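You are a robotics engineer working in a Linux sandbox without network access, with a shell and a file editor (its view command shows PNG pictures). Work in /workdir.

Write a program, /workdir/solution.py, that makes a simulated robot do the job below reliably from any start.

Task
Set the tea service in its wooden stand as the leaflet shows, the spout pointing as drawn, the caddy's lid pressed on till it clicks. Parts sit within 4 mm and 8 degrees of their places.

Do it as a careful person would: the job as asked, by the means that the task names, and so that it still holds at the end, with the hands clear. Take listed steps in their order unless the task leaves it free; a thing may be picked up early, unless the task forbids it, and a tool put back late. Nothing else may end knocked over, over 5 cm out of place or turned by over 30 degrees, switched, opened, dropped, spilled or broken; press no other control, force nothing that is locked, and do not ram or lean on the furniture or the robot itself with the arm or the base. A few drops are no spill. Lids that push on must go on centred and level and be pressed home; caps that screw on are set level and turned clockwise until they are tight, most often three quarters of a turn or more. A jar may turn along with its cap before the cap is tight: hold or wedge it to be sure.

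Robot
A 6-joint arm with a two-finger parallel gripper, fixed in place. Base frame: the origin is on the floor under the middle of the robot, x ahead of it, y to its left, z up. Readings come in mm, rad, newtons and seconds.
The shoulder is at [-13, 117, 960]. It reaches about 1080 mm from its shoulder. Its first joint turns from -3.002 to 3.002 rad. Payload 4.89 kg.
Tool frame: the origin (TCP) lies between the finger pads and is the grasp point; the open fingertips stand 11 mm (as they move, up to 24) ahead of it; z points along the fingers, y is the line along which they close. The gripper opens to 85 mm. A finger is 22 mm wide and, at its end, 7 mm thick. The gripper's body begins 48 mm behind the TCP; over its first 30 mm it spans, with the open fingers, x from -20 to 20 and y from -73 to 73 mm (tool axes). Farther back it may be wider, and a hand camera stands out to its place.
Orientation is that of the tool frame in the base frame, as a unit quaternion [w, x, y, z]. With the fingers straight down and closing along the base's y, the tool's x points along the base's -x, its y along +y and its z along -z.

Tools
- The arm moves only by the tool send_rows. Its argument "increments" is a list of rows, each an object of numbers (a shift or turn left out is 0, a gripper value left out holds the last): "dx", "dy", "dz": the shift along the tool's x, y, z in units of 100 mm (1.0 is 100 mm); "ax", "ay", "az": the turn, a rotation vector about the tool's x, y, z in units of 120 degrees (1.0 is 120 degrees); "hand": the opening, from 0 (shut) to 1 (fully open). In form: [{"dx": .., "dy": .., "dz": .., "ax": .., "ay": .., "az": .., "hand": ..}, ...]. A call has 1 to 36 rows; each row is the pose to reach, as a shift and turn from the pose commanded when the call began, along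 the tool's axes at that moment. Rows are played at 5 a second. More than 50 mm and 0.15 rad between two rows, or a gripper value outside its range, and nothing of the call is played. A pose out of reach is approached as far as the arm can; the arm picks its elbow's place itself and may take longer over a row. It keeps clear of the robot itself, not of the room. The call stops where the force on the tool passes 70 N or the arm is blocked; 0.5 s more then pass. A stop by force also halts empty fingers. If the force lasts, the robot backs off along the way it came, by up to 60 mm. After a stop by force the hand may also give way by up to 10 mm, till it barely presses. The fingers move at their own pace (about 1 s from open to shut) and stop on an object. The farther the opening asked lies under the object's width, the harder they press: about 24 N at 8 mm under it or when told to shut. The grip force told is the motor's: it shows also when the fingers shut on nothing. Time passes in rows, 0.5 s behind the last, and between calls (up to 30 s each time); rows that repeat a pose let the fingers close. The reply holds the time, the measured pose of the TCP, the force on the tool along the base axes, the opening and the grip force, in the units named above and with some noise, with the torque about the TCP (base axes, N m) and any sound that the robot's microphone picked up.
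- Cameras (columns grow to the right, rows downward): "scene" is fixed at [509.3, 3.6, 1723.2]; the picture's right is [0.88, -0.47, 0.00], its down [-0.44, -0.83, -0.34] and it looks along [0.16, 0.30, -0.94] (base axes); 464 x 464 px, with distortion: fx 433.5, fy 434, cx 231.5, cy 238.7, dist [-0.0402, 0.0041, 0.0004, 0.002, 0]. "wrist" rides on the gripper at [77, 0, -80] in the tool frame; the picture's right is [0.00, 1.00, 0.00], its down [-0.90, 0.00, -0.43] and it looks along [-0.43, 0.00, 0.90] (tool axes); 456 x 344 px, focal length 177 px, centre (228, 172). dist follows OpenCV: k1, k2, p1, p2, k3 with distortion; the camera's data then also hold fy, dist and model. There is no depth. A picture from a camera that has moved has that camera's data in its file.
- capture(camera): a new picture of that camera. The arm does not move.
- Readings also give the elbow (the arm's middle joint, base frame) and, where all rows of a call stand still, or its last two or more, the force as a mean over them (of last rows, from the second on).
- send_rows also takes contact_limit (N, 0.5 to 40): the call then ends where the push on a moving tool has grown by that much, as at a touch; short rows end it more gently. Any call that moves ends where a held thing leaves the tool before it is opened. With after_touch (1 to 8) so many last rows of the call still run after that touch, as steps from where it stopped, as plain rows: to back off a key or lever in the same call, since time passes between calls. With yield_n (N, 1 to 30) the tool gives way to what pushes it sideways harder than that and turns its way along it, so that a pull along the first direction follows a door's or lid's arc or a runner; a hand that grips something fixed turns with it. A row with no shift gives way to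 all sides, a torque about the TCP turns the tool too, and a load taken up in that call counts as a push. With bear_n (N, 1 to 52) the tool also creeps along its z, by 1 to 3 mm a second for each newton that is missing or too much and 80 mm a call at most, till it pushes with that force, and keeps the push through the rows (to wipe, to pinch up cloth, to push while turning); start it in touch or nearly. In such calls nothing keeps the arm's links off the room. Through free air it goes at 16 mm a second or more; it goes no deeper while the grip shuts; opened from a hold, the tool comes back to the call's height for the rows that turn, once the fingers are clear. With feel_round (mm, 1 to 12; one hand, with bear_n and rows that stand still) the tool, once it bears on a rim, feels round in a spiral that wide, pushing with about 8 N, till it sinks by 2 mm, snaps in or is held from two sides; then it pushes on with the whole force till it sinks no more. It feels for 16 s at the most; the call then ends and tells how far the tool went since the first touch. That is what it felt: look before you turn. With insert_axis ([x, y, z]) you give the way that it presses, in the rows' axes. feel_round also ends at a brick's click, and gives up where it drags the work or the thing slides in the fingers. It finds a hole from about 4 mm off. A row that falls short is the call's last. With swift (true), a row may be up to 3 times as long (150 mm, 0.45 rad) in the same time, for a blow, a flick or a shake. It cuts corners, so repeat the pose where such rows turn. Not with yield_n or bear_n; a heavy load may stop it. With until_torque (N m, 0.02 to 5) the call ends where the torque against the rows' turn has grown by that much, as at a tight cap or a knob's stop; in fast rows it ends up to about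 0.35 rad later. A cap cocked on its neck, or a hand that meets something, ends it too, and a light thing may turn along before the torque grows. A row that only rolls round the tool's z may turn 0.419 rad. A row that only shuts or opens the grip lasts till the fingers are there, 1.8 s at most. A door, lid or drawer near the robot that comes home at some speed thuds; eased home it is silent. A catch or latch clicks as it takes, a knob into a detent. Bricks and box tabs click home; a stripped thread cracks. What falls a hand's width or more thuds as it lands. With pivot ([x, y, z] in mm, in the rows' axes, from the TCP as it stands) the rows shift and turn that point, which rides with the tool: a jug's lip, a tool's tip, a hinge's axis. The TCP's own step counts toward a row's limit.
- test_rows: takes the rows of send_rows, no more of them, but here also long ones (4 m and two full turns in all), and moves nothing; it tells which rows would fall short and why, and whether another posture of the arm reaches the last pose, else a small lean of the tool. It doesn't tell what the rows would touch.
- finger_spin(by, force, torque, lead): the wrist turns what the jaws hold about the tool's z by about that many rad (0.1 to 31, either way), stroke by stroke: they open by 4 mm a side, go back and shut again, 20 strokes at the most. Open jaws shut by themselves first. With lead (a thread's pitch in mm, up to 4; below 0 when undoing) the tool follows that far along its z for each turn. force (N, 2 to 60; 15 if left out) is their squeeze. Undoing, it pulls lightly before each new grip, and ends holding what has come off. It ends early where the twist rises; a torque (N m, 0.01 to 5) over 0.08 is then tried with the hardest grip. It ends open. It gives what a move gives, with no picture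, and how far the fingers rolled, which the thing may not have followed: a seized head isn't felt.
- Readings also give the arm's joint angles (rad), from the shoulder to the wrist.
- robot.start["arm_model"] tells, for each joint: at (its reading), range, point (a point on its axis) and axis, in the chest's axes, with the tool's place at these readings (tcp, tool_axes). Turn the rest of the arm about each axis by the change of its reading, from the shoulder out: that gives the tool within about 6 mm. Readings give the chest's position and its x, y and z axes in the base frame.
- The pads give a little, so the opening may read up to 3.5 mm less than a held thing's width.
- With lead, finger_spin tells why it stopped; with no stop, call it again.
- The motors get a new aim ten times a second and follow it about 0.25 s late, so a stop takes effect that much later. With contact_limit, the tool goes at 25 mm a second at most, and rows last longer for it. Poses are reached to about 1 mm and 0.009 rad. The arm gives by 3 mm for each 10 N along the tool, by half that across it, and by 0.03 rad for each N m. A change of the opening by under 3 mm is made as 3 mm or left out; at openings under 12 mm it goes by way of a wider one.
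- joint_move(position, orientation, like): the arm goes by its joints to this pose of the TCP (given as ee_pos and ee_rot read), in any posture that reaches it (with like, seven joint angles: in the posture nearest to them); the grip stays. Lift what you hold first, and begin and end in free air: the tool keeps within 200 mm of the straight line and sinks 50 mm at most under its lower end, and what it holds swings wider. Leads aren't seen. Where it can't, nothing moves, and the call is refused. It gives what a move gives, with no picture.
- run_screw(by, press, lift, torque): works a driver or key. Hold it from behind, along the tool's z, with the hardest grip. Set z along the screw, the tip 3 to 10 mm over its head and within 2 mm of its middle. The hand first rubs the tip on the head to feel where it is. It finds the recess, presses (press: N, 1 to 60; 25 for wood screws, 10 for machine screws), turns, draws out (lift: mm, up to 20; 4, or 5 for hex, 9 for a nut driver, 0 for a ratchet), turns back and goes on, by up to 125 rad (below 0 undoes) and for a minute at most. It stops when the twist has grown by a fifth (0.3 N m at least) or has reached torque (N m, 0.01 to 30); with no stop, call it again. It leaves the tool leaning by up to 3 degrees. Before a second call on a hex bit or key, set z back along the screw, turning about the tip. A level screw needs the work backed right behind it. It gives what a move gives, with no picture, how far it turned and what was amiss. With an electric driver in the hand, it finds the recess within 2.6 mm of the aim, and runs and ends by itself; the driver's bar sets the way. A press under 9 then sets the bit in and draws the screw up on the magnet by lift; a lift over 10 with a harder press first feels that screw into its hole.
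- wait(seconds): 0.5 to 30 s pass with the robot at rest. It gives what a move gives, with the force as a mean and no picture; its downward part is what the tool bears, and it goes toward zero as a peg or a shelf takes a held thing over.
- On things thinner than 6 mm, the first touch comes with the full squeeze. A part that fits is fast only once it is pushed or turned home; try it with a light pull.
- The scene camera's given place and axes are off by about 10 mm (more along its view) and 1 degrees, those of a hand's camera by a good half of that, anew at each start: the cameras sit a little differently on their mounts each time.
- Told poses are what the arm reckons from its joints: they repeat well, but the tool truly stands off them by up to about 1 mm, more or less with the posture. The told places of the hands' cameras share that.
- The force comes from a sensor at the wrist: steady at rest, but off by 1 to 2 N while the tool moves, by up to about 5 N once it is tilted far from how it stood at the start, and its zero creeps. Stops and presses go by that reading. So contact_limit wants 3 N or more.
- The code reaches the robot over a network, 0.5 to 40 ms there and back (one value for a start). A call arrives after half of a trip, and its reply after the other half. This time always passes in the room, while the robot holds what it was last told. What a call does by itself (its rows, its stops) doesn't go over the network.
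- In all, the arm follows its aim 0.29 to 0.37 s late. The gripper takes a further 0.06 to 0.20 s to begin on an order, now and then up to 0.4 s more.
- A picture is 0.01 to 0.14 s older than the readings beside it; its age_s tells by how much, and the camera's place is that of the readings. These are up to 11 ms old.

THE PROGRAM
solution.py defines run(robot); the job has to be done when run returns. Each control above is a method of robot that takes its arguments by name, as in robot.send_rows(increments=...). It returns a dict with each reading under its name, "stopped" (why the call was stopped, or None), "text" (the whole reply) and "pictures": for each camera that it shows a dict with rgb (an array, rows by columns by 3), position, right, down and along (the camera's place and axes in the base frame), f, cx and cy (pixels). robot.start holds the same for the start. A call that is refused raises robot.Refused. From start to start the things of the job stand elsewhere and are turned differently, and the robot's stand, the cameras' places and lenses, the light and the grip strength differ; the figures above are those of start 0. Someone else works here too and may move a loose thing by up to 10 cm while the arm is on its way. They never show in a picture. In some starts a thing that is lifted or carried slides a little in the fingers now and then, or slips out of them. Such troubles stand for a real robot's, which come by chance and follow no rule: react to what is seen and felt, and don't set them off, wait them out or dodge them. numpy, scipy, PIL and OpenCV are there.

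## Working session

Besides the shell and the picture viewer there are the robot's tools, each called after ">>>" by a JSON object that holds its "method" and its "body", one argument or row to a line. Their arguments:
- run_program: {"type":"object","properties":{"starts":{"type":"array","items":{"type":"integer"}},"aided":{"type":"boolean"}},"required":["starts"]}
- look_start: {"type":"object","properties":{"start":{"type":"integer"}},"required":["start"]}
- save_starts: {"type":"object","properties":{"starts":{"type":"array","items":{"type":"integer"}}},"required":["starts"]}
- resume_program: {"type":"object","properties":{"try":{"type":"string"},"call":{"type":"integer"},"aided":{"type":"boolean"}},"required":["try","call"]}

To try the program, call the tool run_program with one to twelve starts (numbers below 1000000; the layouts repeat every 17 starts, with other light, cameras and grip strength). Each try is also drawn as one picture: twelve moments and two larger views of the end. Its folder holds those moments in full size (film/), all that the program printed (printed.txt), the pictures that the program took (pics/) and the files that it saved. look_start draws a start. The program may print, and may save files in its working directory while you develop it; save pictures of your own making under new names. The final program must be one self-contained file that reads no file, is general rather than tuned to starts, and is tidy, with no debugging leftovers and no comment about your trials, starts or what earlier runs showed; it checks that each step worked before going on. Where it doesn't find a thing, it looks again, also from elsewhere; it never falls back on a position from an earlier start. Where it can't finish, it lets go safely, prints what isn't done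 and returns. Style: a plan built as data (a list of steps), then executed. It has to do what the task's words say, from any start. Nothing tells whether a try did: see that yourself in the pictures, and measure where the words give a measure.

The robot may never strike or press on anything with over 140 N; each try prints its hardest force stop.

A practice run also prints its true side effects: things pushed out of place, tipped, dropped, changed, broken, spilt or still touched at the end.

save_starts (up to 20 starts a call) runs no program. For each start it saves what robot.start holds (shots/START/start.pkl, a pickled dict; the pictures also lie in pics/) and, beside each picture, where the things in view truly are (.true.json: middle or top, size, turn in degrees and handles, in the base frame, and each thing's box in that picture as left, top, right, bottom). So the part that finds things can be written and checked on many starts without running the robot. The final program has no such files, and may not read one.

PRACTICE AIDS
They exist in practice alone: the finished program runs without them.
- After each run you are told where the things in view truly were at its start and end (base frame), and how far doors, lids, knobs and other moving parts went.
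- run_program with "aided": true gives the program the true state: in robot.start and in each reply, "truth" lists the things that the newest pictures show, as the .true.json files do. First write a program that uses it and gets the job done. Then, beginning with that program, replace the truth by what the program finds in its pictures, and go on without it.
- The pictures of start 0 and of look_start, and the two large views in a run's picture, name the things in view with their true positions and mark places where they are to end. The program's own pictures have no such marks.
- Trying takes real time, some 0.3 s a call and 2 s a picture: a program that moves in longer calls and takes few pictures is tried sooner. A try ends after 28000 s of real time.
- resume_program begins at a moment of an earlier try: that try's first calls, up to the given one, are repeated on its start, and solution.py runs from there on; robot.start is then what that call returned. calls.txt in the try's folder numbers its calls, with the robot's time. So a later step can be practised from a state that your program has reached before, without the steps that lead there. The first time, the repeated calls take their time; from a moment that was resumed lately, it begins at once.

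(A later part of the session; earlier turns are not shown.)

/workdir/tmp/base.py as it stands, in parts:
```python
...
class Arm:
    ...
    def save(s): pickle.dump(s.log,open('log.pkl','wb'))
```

View /workdir/runs/028_start231/film.png

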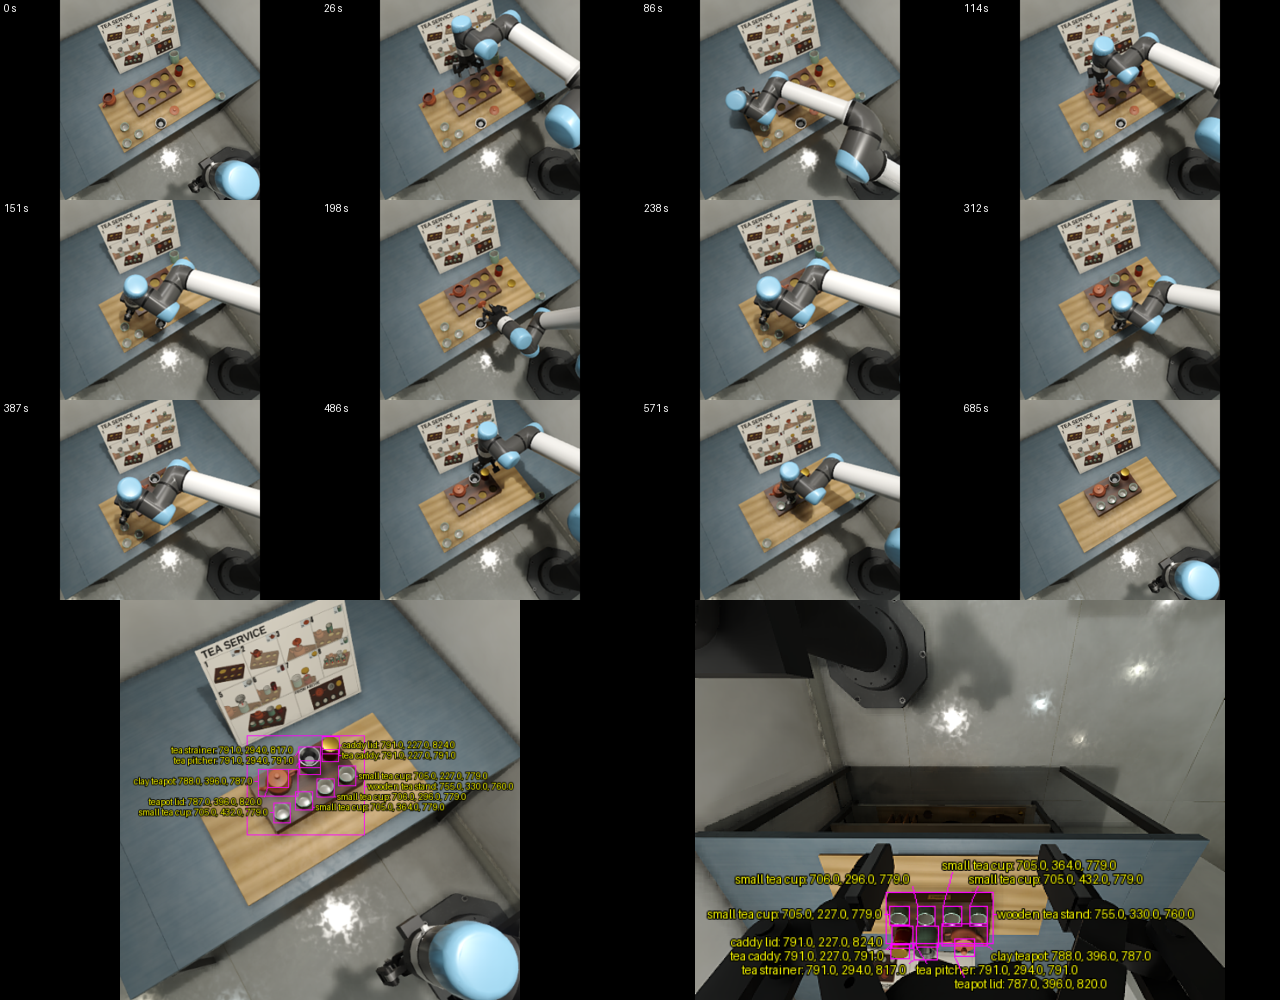

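>>> {"method": "run_program", "body": {
  "starts": [236,237,238,239,240,241]
}}

```text
start 236: the program ran to its end; ended at 628 s after 272 calls; force stops 0; side effects: none; picture: runs/029_start236/film.png
truly, at the start (base frame, mm): wooden tea stand middle [810.0, 337.0, 760.0], turned -91.0 degrees; clay teapot middle [858.0, 582.0, 771.0], turned 102.0 degrees; tea pitcher middle [775.0, 143.0, 775.0], turned 86.0 degrees; tea caddy middle [895.0, 136.0, 775.0], turned -36.0 degrees; small tea cup middle [744.0, 584.0, 763.0], turned 110.0 degrees; small tea cup middle [664.0, 552.0, 763.0], turned -158.0 degrees; small tea cup middle [588.0, 460.0, 759.0], turned -59.0 degrees; small tea cup middle [609.0, 88.0, 763.0], turned -146.0 degrees; teapot lid middle [658.0, 271.0, 758.0], turned -71.0 degrees; tea strainer middle [614.0, 631.0, 758.0], turned 171.0 degrees; caddy lid middle [653.0, 199.0, 753.0], turned -91.0 degrees
truly, at the end (base frame, mm): wooden tea stand middle [810.0, 337.0, 760.0], turned -91.0 degrees; clay teapot middle [845.0, 401.0, 787.0], turned -91.0 degrees; tea pitcher middle [846.0, 300.0, 791.0], turned 108.0 degrees; tea caddy middle [845.0, 233.0, 791.0], turned 7.0 degrees; small tea cup middle [762.0, 439.0, 779.0], turned 108.0 degrees; small tea cup middle [761.0, 372.0, 779.0], turned -160.0 degrees; small tea cup middle [760.0, 303.0, 779.0], turned -58.0 degrees; small tea cup middle [760.0, 236.0, 779.0], turned -133.0 degrees; teapot lid middle [844.0, 400.0, 820.0], turned -75.0 degrees; tea strainer middle [846.0, 299.0, 817.0], turned 157.0 degrees; caddy lid middle [845.0, 233.0, 824.0], turned -75.0 degrees
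teapot: it has moved
The tea service is set.

start 237: the program ran to its end; ended at 832 s after 359 calls; force stops 0; side effects: none; picture: runs/029_start237/film.png
truly, at the start (base frame, mm): wooden tea stand middle [805.0, 330.0, 760.0], turned -90.0 degrees; clay teapot middle [830.0, 559.0, 771.0], turned -90.0 degrees; tea pitcher middle [828.0, 73.0, 775.0], turned -35.0 degrees; tea caddy middle [681.0, 138.0, 775.0], turned 117.0 degrees; small tea cup middle [681.0, 544.0, 763.0], turned -69.0 degrees; small tea cup middle [560.0, 573.0, 756.0], turned 87.0 degrees; small tea cup middle [598.0, 469.0, 763.0], turned -137.0 degrees; small tea cup middle [560.0, 110.0, 756.0], turned -85.0 degrees; teapot lid middle [663.0, 289.0, 758.0], turned -59.0 degrees; tea strainer middle [597.0, 380.0, 758.0], turned 52.0 degrees; caddy lid middle [598.0, 199.0, 753.0], turned -59.0 degrees; tea things board middle [750.0, 330.0, 739.0], turned -90.0 degrees
truly, at the end (base frame, mm): wooden tea stand middle [805.0, 330.0, 760.0], turned -90.0 degrees; clay teapot middle [839.0, 396.0, 787.0], turned -90.0 degrees; tea pitcher middle [842.0, 295.0, 791.0], turned -21.0 degrees; tea caddy middle [842.0, 227.0, 791.0], turned -105.0 degrees; small tea cup middle [755.0, 432.0, 779.0], turned -84.0 degrees; small tea cup middle [756.0, 296.0, 779.0], turned -85.0 degrees; small tea cup middle [756.0, 364.0, 779.0], turned -124.0 degrees; small tea cup middle [756.0, 229.0, 779.0], turned -136.0 degrees; teapot lid middle [839.0, 396.0, 820.0], turned -60.0 degrees; tea strainer middle [842.0, 294.0, 817.0], turned 55.0 degrees; caddy lid middle [842.0, 227.0, 824.0], turned -47.0 degrees; tea things board middle [750.0, 330.0, 739.0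], turned -90.0 degrees
cup 3: it has moved
cup 3: it has moved
The tea service is set.

start 238: the program ran to its end; ended at 510 s after 229 calls; force stops 0; side effects: none; picture: runs/029_start238/film.png
truly, at the start (base frame, mm): wooden tea stand middle [805.0, 280.0, 760.0], turned -90.0 degrees; clay teapot middle [886.0, 541.0, 771.0], turned -166.0 degrees; tea pitcher middle [788.0, 21.0, 775.0], turned 151.0 degrees; tea caddy middle [897.0, 80.0, 775.0], turned -53.0 degrees; small tea cup middle [735.0, 500.0, 763.0], turned -90.0 degrees; small tea cup middle [626.0, 533.0, 763.0], turned -4.0 degrees; small tea cup middle [626.0, 431.0, 763.0], turned -60.0 degrees; small tea cup middle [608.0, 9.0, 763.0], turned -170.0 degrees; teapot lid middle [602.0, 227.0, 758.0], turned 21.0 degrees; tea strainer middle [668.0, 344.0, 758.0], turned 14.0 degrees; caddy lid middle [627.0, 113.0, 753.0], turned -172.0 degrees; tea things board middle [750.0, 280.0, 739.0], turned -90.0 degrees
truly, at the end (base frame, mm): wooden tea stand middle [805.0, 280.0, 760.0], turned -90.0 degrees; clay teapot middle [839.0, 346.0, 787.0], turned -90.0 degrees; tea pitcher middle [841.0, 244.0, 791.0], turned 167.0 degrees; tea caddy middle [842.0, 177.0, 791.0], turned -15.0 degrees; small tea cup middle [755.0, 382.0, 779.0], turned -90.0 degrees; small tea cup middle [755.0, 246.0, 779.0], turned -4.0 degrees; small tea cup middle [755.0, 314.0, 779.0], turned -35.0 degrees; small tea cup middle [756.0, 178.0, 779.0], turned -153.0 degrees; teapot lid middle [839.0, 346.0, 820.0], turned 17.0 degrees; tea strainer middle [841.0, 244.0, 817.0], turned 11.0 degrees; caddy lid middle [842.0, 177.0, 824.0], turned 167.0 degrees; tea things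 board middle [750.0, 280.0, 739.0], turned -90.0 degrees
The tea service is set.

start 239: the program ran to its end; ended at 518 s after 230 calls; force stops 0; side effects: none; picture: runs/029_start239/film.png
truly, at the start (base frame, mm): wooden tea stand middle [800.0, 248.0, 760.0], turned -90.0 degrees; clay teapot middle [864.0, 542.0, 771.0], turned -90.0 degrees; tea pitcher middle [783.0, 48.0, 775.0], turned -6.0 degrees; tea caddy middle [850.0, 65.0, 775.0], turned -90.0 degrees; small tea cup middle [729.0, 514.0, 763.0], turned -135.0 degrees; small tea cup middle [602.0, 500.0, 763.0], turned -74.0 degrees; small tea cup middle [655.0, 425.0, 763.0], turned -90.0 degrees; small tea cup middle [678.0, 54.0, 763.0], turned -147.0 degrees; teapot lid middle [635.0, 232.0, 758.0], turned 101.0 degrees; tea strainer middle [651.0, 338.0, 758.0], turned 149.0 degrees; caddy lid middle [668.0, 153.0, 753.0], turned -84.0 degrees; tea things board middle [750.0, 280.0, 739.0], turned -90.0 degrees
truly, at the end (base frame, mm): wooden tea stand middle [800.0, 248.0, 760.0], turned -90.0 degrees; clay teapot middle [833.0, 313.0, 787.0], turned -91.0 degrees; tea pitcher middle [836.0, 211.0, 791.0], turned 6.0 degrees; tea caddy middle [836.0, 145.0, 791.0], turned -123.0 degrees; small tea cup middle [750.0, 350.0, 779.0], turned -147.0 degrees; small tea cup middle [750.0, 213.0, 779.0], turned -75.0 degrees; small tea cup middle [750.0, 281.0, 779.0], turned -90.0 degrees; small tea cup middle [750.0, 146.0, 779.0], turned -131.0 degrees; teapot lid middle [833.0, 313.0, 820.0], turned 109.0 degrees; tea strainer middle [837.0, 211.0, 817.0], turned 146.0 degrees; caddy lid middle [836.0, 145.0, 824.0], turned -61.0 degrees; tea things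 board middle [750.0, 280.0, 739.0], turned -90.0 degrees
The tea service is set.

start 240: the program ran to its end; ended at 593 s after 262 calls; force stops 0; side effects: none; picture: runs/029_start240/film.png
truly, at the start (base frame, mm): wooden tea stand middle [777.0, 255.0, 760.0], turned -99.0 degrees; clay teapot middle [778.0, 505.0, 771.0], turned -90.0 degrees; tea pitcher middle [717.0, 55.0, 775.0], turned -100.0 degrees; tea caddy middle [809.0, 36.0, 775.0], turned 155.0 degrees; small tea cup middle [676.0, 478.0, 763.0], turned -69.0 degrees; small tea cup middle [508.0, 501.0, 756.0], turned -79.0 degrees; small tea cup middle [558.0, 424.0, 763.0], turned 93.0 degrees; small tea cup middle [636.0, 16.0, 763.0], turned 101.0 degrees; teapot lid middle [600.0, 230.0, 758.0], turned -90.0 degrees; tea strainer middle [570.0, 320.0, 758.0], turned 165.0 degrees; caddy lid middle [553.0, 145.0, 753.0], turned -120.0 degrees; tea things board middle [699.0, 275.0, 739.0], turned -90.0 degrees
truly, at the end (base frame, mm): wooden tea stand middle [778.0, 255.0, 760.0], turned -99.0 degrees; clay teapot middle [821.0, 314.0, 787.0], turned -99.0 degrees; tea pitcher middle [808.0, 214.0, 791.0], turned -81.0 degrees; tea caddy middle [797.0, 147.0, 791.0], turned -174.0 degrees; small tea cup middle [745.0, 363.0, 779.0], turned -79.0 degrees; small tea cup middle [723.0, 230.0, 779.0], turned -160.0 degrees; small tea cup middle [734.0, 296.0, 779.0], turned 85.0 degrees; small tea cup middle [712.0, 161.0, 779.0], turned 124.0 degrees; teapot lid middle [820.0, 314.0, 820.0], turned -90.0 degrees; tea strainer middle [809.0, 214.0, 817.0], turned 154.0 degrees; caddy lid middle [797.0, 147.0, 824.0], turned -97.0 degrees; tea things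 board middle [699.0, 275.0, 739.0], turned -90.0 degrees
teapot lid: the grip missed
The tea service is set.

start 241: the program ran to its end; ended at 533 s after 235 calls; force stops 0; side effects: none; picture: runs/029_start241/film.png
truly, at the start (base frame, mm): wooden tea stand middle [755.0, 280.0, 760.0], turned -90.0 degrees; clay teapot middle [840.0, 588.0, 769.0], turned -122.0 degrees; tea pitcher middle [714.0, 92.0, 775.0], turned -90.0 degrees; tea caddy middle [795.0, 28.0, 775.0], turned 120.0 degrees; small tea cup middle [685.0, 500.0, 763.0], turned -90.0 degrees; small tea cup middle [561.0, 577.0, 763.0], turned -69.0 degrees; small tea cup middle [565.0, 434.0, 763.0], turned 151.0 degrees; small tea cup middle [564.0, 25.0, 763.0], turned 78.0 degrees; teapot lid middle [620.0, 201.0, 758.0], turned -29.0 degrees; tea strainer middle [600.0, 295.0, 758.0], turned 177.0 degrees; caddy lid middle [538.0, 107.0, 751.0], turned -83.0 degrees; tea things board middle [700.0, 280.0, 739.0], turned -90.0 degrees
truly, at the end (base frame, mm): wooden tea stand middle [755.0, 280.0, 760.0], turned -90.0 degrees; clay teapot middle [787.0, 347.0, 787.0], turned -90.0 degrees; tea pitcher middle [791.0, 244.0, 791.0], turned -72.0 degrees; tea caddy middle [792.0, 178.0, 791.0], turned 87.0 degrees; small tea cup middle [705.0, 383.0, 779.0], turned -100.0 degrees; small tea cup middle [705.0, 246.0, 779.0], turned -79.0 degrees; small tea cup middle [704.0, 314.0, 779.0], turned 152.0 degrees; small tea cup middle [705.0, 178.0, 779.0], turned 93.0 degrees; teapot lid middle [787.0, 347.0, 820.0], turned -25.0 degrees; tea strainer middle [791.0, 244.0, 817.0], turned 171.0 degrees; caddy lid middle [792.0, 178.0, 824.0], turned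 -99.0 degrees; tea things board middle [700.0, 280.0, 739.0], turned -90.0 degrees
The tea service is set.
```

```bash
cd /workdir; ls runs/029_start237/film
```

```text
00_0s.png
01_25s.png
02_90s.png
03_121s.png
04_158s.png
05_203s.png
06_269s.png
07_340s.png
08_425s.png
09_533s.png
10_671s.png
11_832s.png
```

>>> {"method": "run_program", "body": {
  "starts": [242,243,244,245,246]
}}

```text
start 242: the program ran to its end; ended at 522 s after 230 calls; force stops 0; side effects: none; picture: runs/030_start242/film.png
truly, at the start (base frame, mm): wooden tea stand middle [662.0, 338.0, 760.0], turned -92.0 degrees; clay teapot middle [753.0, 643.0, 769.0], turned -33.0 degrees; tea pitcher middle [571.0, 88.0, 775.0], turned -51.0 degrees; tea caddy middle [688.0, 89.0, 775.0], turned 149.0 degrees; small tea cup middle [566.0, 546.0, 763.0], turned -97.0 degrees; small tea cup middle [494.0, 566.0, 763.0], turned 177.0 degrees; small tea cup middle [487.0, 498.0, 763.0], turned -5.0 degrees; small tea cup middle [479.0, 134.0, 763.0], turned -124.0 degrees; teapot lid middle [492.0, 303.0, 758.0], turned 27.0 degrees; tea strainer middle [509.0, 392.0, 758.0], turned -92.0 degrees; caddy lid middle [496.0, 211.0, 753.0], turned -125.0 degrees
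truly, at the end (base frame, mm): wooden tea stand middle [662.0, 338.0, 760.0], turned -92.0 degrees; clay teapot middle [698.0, 403.0, 787.0], turned -91.0 degrees; tea pitcher middle [698.0, 299.0, 791.0], turned -31.0 degrees; tea caddy middle [695.0, 233.0, 791.0], turned -177.0 degrees; small tea cup middle [616.0, 442.0, 779.0], turned -115.0 degrees; small tea cup middle [613.0, 375.0, 779.0], turned 172.0 degrees; small tea cup middle [612.0, 306.0, 779.0], turned -5.0 degrees; small tea cup middle [610.0, 238.0, 779.0], turned -114.0 degrees; teapot lid middle [697.0, 402.0, 820.0], turned 33.0 degrees; tea strainer middle [698.0, 299.0, 817.0], turned -93.0 degrees; caddy lid middle [695.0, 233.0, 824.0], turned -107.0 degrees
The tea service is set.

start 243: the program ran to its end; ended at 516 s after 229 calls; force stops 0; side effects: none; picture: runs/030_start243/film.png
truly, at the start (base frame, mm): wooden tea stand middle [818.0, 70.0, 760.0], turned -88.0 degrees; clay teapot middle [858.0, 320.0, 771.0], turned -167.0 degrees; tea pitcher middle [602.0, -188.0, 772.0], turned 173.0 degrees; tea caddy middle [868.0, -162.0, 775.0], turned 39.0 degrees; small tea cup middle [564.0, 228.0, 756.0], turned -84.0 degrees; small tea cup middle [616.0, 333.0, 763.0], turned -124.0 degrees; small tea cup middle [742.0, 316.0, 763.0], turned -163.0 degrees; small tea cup middle [753.0, -127.0, 763.0], turned 23.0 degrees; teapot lid middle [665.0, 20.0, 758.0], turned -88.0 degrees; tea strainer middle [683.0, 102.0, 758.0], turned -70.0 degrees; caddy lid middle [635.0, -53.0, 753.0], turned 89.0 degrees; tea things board middle [763.0, 68.0, 739.0], turned -88.0 degrees
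truly, at the end (base frame, mm): wooden tea stand middle [818.0, 70.0, 760.0], turned -88.0 degrees; clay teapot middle [848.0, 137.0, 787.0], turned -88.0 degrees; tea pitcher middle [856.0, 35.0, 791.0], turned 158.0 degrees; tea caddy middle [858.0, -31.0, 791.0], turned 12.0 degrees; small tea cup middle [771.0, 34.0, 779.0], turned 147.0 degrees; small tea cup middle [767.0, 103.0, 779.0], turned -124.0 degrees; small tea cup middle [764.0, 170.0, 779.0], turned -162.0 degrees; small tea cup middle [772.0, -33.0, 779.0], turned 46.0 degrees; teapot lid middle [848.0, 137.0, 820.0], turned -85.0 degrees; tea strainer middle [857.0, 34.0, 817.0], turned -71.0 degrees; caddy lid middle [858.0, -31.0, 824.0], turned 79.0 degrees; tea things board middle [763.0, 68.0, 739.0], turned -88.0 degrees
The tea service is set.

start 244: the program ran to its end; ended at 612 s after 285 calls; force stops 0; side effects: none; picture: runs/030_start244/film.png
truly, at the start (base frame, mm): wooden tea stand middle [757.0, 324.0, 760.0], turned -86.0 degrees; clay teapot middle [835.0, 565.0, 771.0], turned -84.0 degrees; tea pitcher middle [733.0, 115.0, 775.0], turned 106.0 degrees; tea caddy middle [851.0, 135.0, 775.0], turned -171.0 degrees; small tea cup middle [673.0, 539.0, 763.0], turned -86.0 degrees; small tea cup middle [583.0, 572.0, 763.0], turned -124.0 degrees; small tea cup middle [568.0, 433.0, 763.0], turned 5.0 degrees; small tea cup middle [599.0, 44.0, 763.0], turned -9.0 degrees; teapot lid middle [629.0, 226.0, 758.0], turned -97.0 degrees; tea strainer middle [548.0, 349.0, 758.0], turned 110.0 degrees; caddy lid middle [633.0, 150.0, 753.0], turned -174.0 degrees; tea things board middle [702.0, 320.0, 739.0], turned -86.0 degrees
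truly, at the end (base frame, mm): wooden tea stand middle [757.0, 324.0, 760.0], turned -86.0 degrees; clay teapot middle [786.0, 393.0, 787.0], turned -86.0 degrees; tea pitcher middle [796.0, 290.0, 791.0], turned 124.0 degrees; tea caddy middle [800.0, 224.0, 791.0], turned -129.0 degrees; small tea cup middle [700.0, 423.0, 779.0], turned -86.0 degrees; small tea cup middle [705.0, 354.0, 779.0], turned -113.0 degrees; small tea cup middle [709.0, 287.0, 779.0], turned 13.0 degrees; small tea cup middle [713.0, 218.0, 779.0], turned 9.0 degrees; teapot lid middle [786.0, 393.0, 820.0], turned -96.0 degrees; tea strainer middle [796.0, 290.0, 817.0], turned 106.0 degrees; caddy lid middle [800.0, 224.0, 824.0], turned -155.0 degrees; tea things board middle [702.0, 320.0, 739.0], turned -86.0 degrees
strainer: the arm was stopped on its way (stopped in row 5: the held thing left the tool; the commanded pose is now the measured one)
caddy: the arm was stopped on its way (stopped in row 4: the held thing left the tool; the commanded pose is now the measured one)
The tea service is set.

start 245: the program ran to its end; ended at 518 s after 232 calls; force stops 0; side effects: none; picture: runs/030_start245/film.png
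truly, at the start (base frame, mm): wooden tea stand middle [776.0, 287.0, 760.0], turned -89.0 degrees; clay teapot middle [841.0, 521.0, 771.0], turned -109.0 degrees; tea pitcher middle [590.0, -9.0, 775.0], turned -108.0 degrees; tea caddy middle [816.0, 51.0, 775.0], turned -156.0 degrees; small tea cup middle [677.0, 523.0, 763.0], turned -162.0 degrees; small tea cup middle [545.0, 538.0, 759.0], turned 38.0 degrees; small tea cup middle [577.0, 447.0, 763.0], turned 90.0 degrees; small tea cup middle [581.0, 75.0, 763.0], turned 71.0 degrees; teapot lid middle [555.0, 247.0, 755.0], turned 83.0 degrees; tea strainer middle [628.0, 357.0, 758.0], turned -80.0 degrees; caddy lid middle [717.0, 22.0, 753.0], turned -89.0 degrees; tea things board middle [721.0, 286.0, 739.0], turned -89.0 degrees
truly, at the end (base frame, mm): wooden tea stand middle [776.0, 287.0, 760.0], turned -89.0 degrees; clay teapot middle [808.0, 355.0, 787.0], turned -87.0 degrees; tea pitcher middle [812.0, 252.0, 791.0], turned -120.0 degrees; tea caddy middle [815.0, 185.0, 791.0], turned 174.0 degrees; small tea cup middle [724.0, 388.0, 779.0], turned -166.0 degrees; small tea cup middle [727.0, 252.0, 779.0], turned 34.0 degrees; small tea cup middle [724.0, 319.0, 779.0], turned 104.0 degrees; small tea cup middle [728.0, 185.0, 779.0], turned 87.0 degrees; teapot lid middle [808.0, 355.0, 820.0], turned 84.0 degrees; tea strainer middle [813.0, 251.0, 817.0], turned -78.0 degrees; caddy lid middle [815.0, 185.0, 824.0], turned -106.0 degrees; tea things board middle [721.0, 286.0, 739.0], turned -89.0 degrees
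The tea service is set.

start 246: the program ran to its end; ended at 526 s after 231 calls; force stops 0; side effects: none; picture: runs/030_start246/film.png
truly, at the start (base frame, mm): wooden tea stand middle [759.0, 307.0, 760.0], turned -96.0 degrees; clay teapot middle [826.0, 592.0, 771.0], turned -58.0 degrees; tea pitcher middle [705.0, 105.0, 775.0], turned -90.0 degrees; tea caddy middle [793.0, 95.0, 775.0], turned 147.0 degrees; small tea cup middle [607.0, 564.0, 763.0], turned -102.0 degrees; small tea cup middle [551.0, 645.0, 759.0], turned 4.0 degrees; small tea cup middle [717.0, 525.0, 763.0], turned -98.0 degrees; small tea cup middle [633.0, 66.0, 763.0], turned -26.0 degrees; teapot lid middle [551.0, 76.0, 758.0], turned 125.0 degrees; tea strainer middle [578.0, 396.0, 758.0], turned -137.0 degrees; caddy lid middle [573.0, 177.0, 753.0], turned -137.0 degrees; tea things board middle [700.0, 330.0, 739.0], turned -90.0 degrees
truly, at the end (base frame, mm): wooden tea stand middle [759.0, 307.0, 760.0], turned -96.0 degrees; clay teapot middle [800.0, 369.0, 787.0], turned -96.0 degrees; tea pitcher middle [792.0, 267.0, 791.0], turned -82.0 degrees; tea caddy middle [785.0, 201.0, 791.0], turned 180.0 degrees; small tea cup middle [713.0, 346.0, 779.0], turned -95.0 degrees; small tea cup middle [706.0, 279.0, 779.0], turned -31.0 degrees; small tea cup middle [721.0, 414.0, 779.0], turned -114.0 degrees; small tea cup middle [698.0, 212.0, 779.0], turned -18.0 degrees; teapot lid middle [799.0, 369.0, 820.0], turned 130.0 degrees; tea strainer middle [791.0, 267.0, 817.0], turned -143.0 degrees; caddy lid middle [785.0, 201.0, 824.0], turned -120.0 degrees; tea things board middle [700.0, 330.0, 739.0], turned -90.0 degrees
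The tea service is set.
```

```bash
cd /workdir
cat > tmp/final_check.py <<'EOF'
import numpy as np
# stand x y yaw | teapot x y z yaw | pitcher | caddy | 4 cups | teapot lid | strainer | caddy lid   (true end states)
D = """
230 799 212 87 762 149 787 87 765 251 791 769 318 791 854 311 779 847 177 779 851 243 779 843 108 779 762 149 820 765 251 817 769 318 824
231 755 330 -90 788 396 787 -91 791 294 791 791 227 791 705 432 779 706 296 779 705 364 779 705 227 779 787 396 820 791 294 817 791 227 824
232 705 230 -90 738 295 787 -90 742 194 791 741 126 791 656 332 779 655 196 779 656 264 779 656 127 779 737 295 820 742 193 817 741 126 824
233 755 330 -90 789 396 787 -90 792 294 791 791 227 791 705 432 779 705 295 779 705 363 779 705 228 779 789 396 820 792 293 817 791 227 824
234 825 210 99 803 141 787 99 784 240 791 773 307 791 858 319 779 880 185 779 868 251 779 891 117 779 802 141 820 785 240 817 773 307 824
235 705 330 -90 739 397 787 -89 741 295 791 741 227 791 655 297 779 655 433 779 655 365 779 655 227 779 738 397 820 741 295 817 741 227 824
236 810 337 -91 845 401 787 -91 846 300 791 845 233 791 762 439 779 761 372 779 760 303 779 760 236 779 844 400 820 846 299 817 845 233 824
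237 805 330 -90 839 396 787 -90 842 295 791 842 227 791 755 432 779 756 296 779 756 364 779 756 229 779 839 396 820 842 294 817 842 227 824
238 805 280 -90 839 346 787 -90 841 244 791 842 177 791 755 382 779 755 246 779 755 314 779 756 178 779 839 346 820 841 244 817 842 177 824
239 800 248 -90 833 313 787 -91 836 211 791 836 145 791 750 350 779 750 213 779 750 281 779 750 146 779 833 313 820 837 211 817 836 145 824
240 778 255 -99 821 314 787 -99 808 214 791 797 147 791 745 363 779 723 230 779 734 296 779 712 161 779 820 314 820 809 214 817 797 147 824
241 755 280 -90 787 347 787 -90 791 244 791 792 178 791 705 383 779 705 246 779 704 314 779 705 178 779 787 347 820 791 244 817 792 178 824
242 662 338 -92 698 403 787 -91 698 299 791 695 233 791 616 442 779 613 375 779 612 306 779 610 238 779 697 402 820 698 299 817 695 233 824
243 818 70 -88 848 137 787 -88 856 35 791 858 -31 791 771 34 779 767 103 779 764 170 779 772 -33 779 848 137 820 857 34 817 858 -31 824
244 757 324 -86 786 393 787 -86 796 290 791 800 224 791 700 423 779 705 354 779 709 287 779 713 218 779 786 393 820 796 290 817 800 224 824
245 776 287 -89 808 355 787 -87 812 252 791 815 185 791 724 388 779 727 252 779 724 319 779 728 185 779 808 355 820 813 251 817 815 185 824
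246 759 307 -96 800 369 787 -96 792 267 791 785 201 791 713 346 779 706 279 779 721 414 779 698 212 779 799 369 820 791 267 817 785 201 824
"""
W = np.array([(-66,33,787),(36,36,791),(103.1,36,791)]+[(x,-50,779) for x in (-102,-34,34,102)]+[(-66,33,820),(36,36,817),(103.1,36,824)])
for l in D.strip().splitlines():
    v = list(map(float, l.split())); a = np.radians(v[3])
    P = np.array(v[4:7]+v[8:]).reshape(10,3); R = np.array([[np.cos(a),-np.sin(a),0],[np.sin(a),np.cos(a),0],[0,0,1]])
    Q = (P-[v[1],v[2],0]) @ R; Q[3:7] = Q[3:7][np.argsort(Q[3:7,0])]
    print(int(v[0]), 'worst %.1f mm' % np.linalg.norm(Q-W,axis=1).max(), 'spout %+.0f deg' % (v[7]-v[3]), 'caddy lid z', int(P[-1,2]))
EOF
python tmp/final_check.py
python - <<'EOF'
import glob
from PIL import Image, ImageDraw
ds=sorted(glob.glob('/workdir/runs/028_*')+glob.glob('/workdir/runs/029_*')+glob.glob('/workdir/runs/030_*'))
M=Image.new('RGB',(6*300,3*300))
for i,d in enumerate(ds):
    im=Image.open(sorted(glob.glob(d+'/film/*.png'))[-1]).convert('RGB'); w,h=im.size
    s=min(w,h); im=im.crop(((w-s)//2+s//10,s//10,(w+s)//2-s//10,s-s//10)).resize((300,300),Image.LANCZOS)
    ImageDraw.Draw(im).text((4,4),d.split('start')[-1],fill='yellow'); M.paste(im,(i%6*300,i//6*300))
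M.save('/workdir/tmp/ends.png')
EOF
for d in runs/028_* runs/029_* runs/030_*; do cmp -s $d/solution.py solution.py && echo -n "same " || echo -n "DIFF "; done; echo
awk 'length>120' solution.py | wc -l; grep -nE "truth|open\(|pickle|PRACTICE|DEBUG|TODO|start [0-9]|imwrite|sleep|print\(" solution.py; python -m pyflakes solution.py 2>&1 | head; grep -c . runs/028_start231/calls.txt; grep -il snap runs/0{28,29,30}_*/calls.txt | wc -l
```

```text
230 worst 1.6 mm spout +0 deg caddy lid z 824
231 worst 1.0 mm spout -1 deg caddy lid z 824
232 worst 1.4 mm spout +0 deg caddy lid z 824
233 worst 1.4 mm spout +0 deg caddy lid z 824
234 worst 1.5 mm spout +0 deg caddy lid z 824
235 worst 1.4 mm spout +1 deg caddy lid z 824
236 worst 2.4 mm spout +0 deg caddy lid z 824
237 worst 1.4 mm spout +0 deg caddy lid z 824
238 worst 1.0 mm spout +0 deg caddy lid z 824
239 worst 1.4 mm spout -1 deg caddy lid z 824
240 worst 1.4 mm spout +0 deg caddy lid z 824
241 worst 1.5 mm spout +0 deg caddy lid z 824
242 worst 2.2 mm spout +1 deg caddy lid z 824
243 worst 2.2 mm spout +0 deg caddy lid z 824
244 worst 1.5 mm spout +0 deg caddy lid z 824
245 worst 1.8 mm spout +2 deg caddy lid z 824
246 worst 1.4 mm spout +0 deg caddy lid z 824
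same same same same same same same same same same same same same same same same same 
0
1649:                print(f"{step.part}: {trouble}")
1665:            print(f"{subject}: {trouble}")
1672:        print("Not done: the stand was not found, so nothing was set in it.")
1683:    print("Not done: " + ", ".join(left) if left else "The tea service is set.")
python3.13: No module named pyflakes
306
0
```

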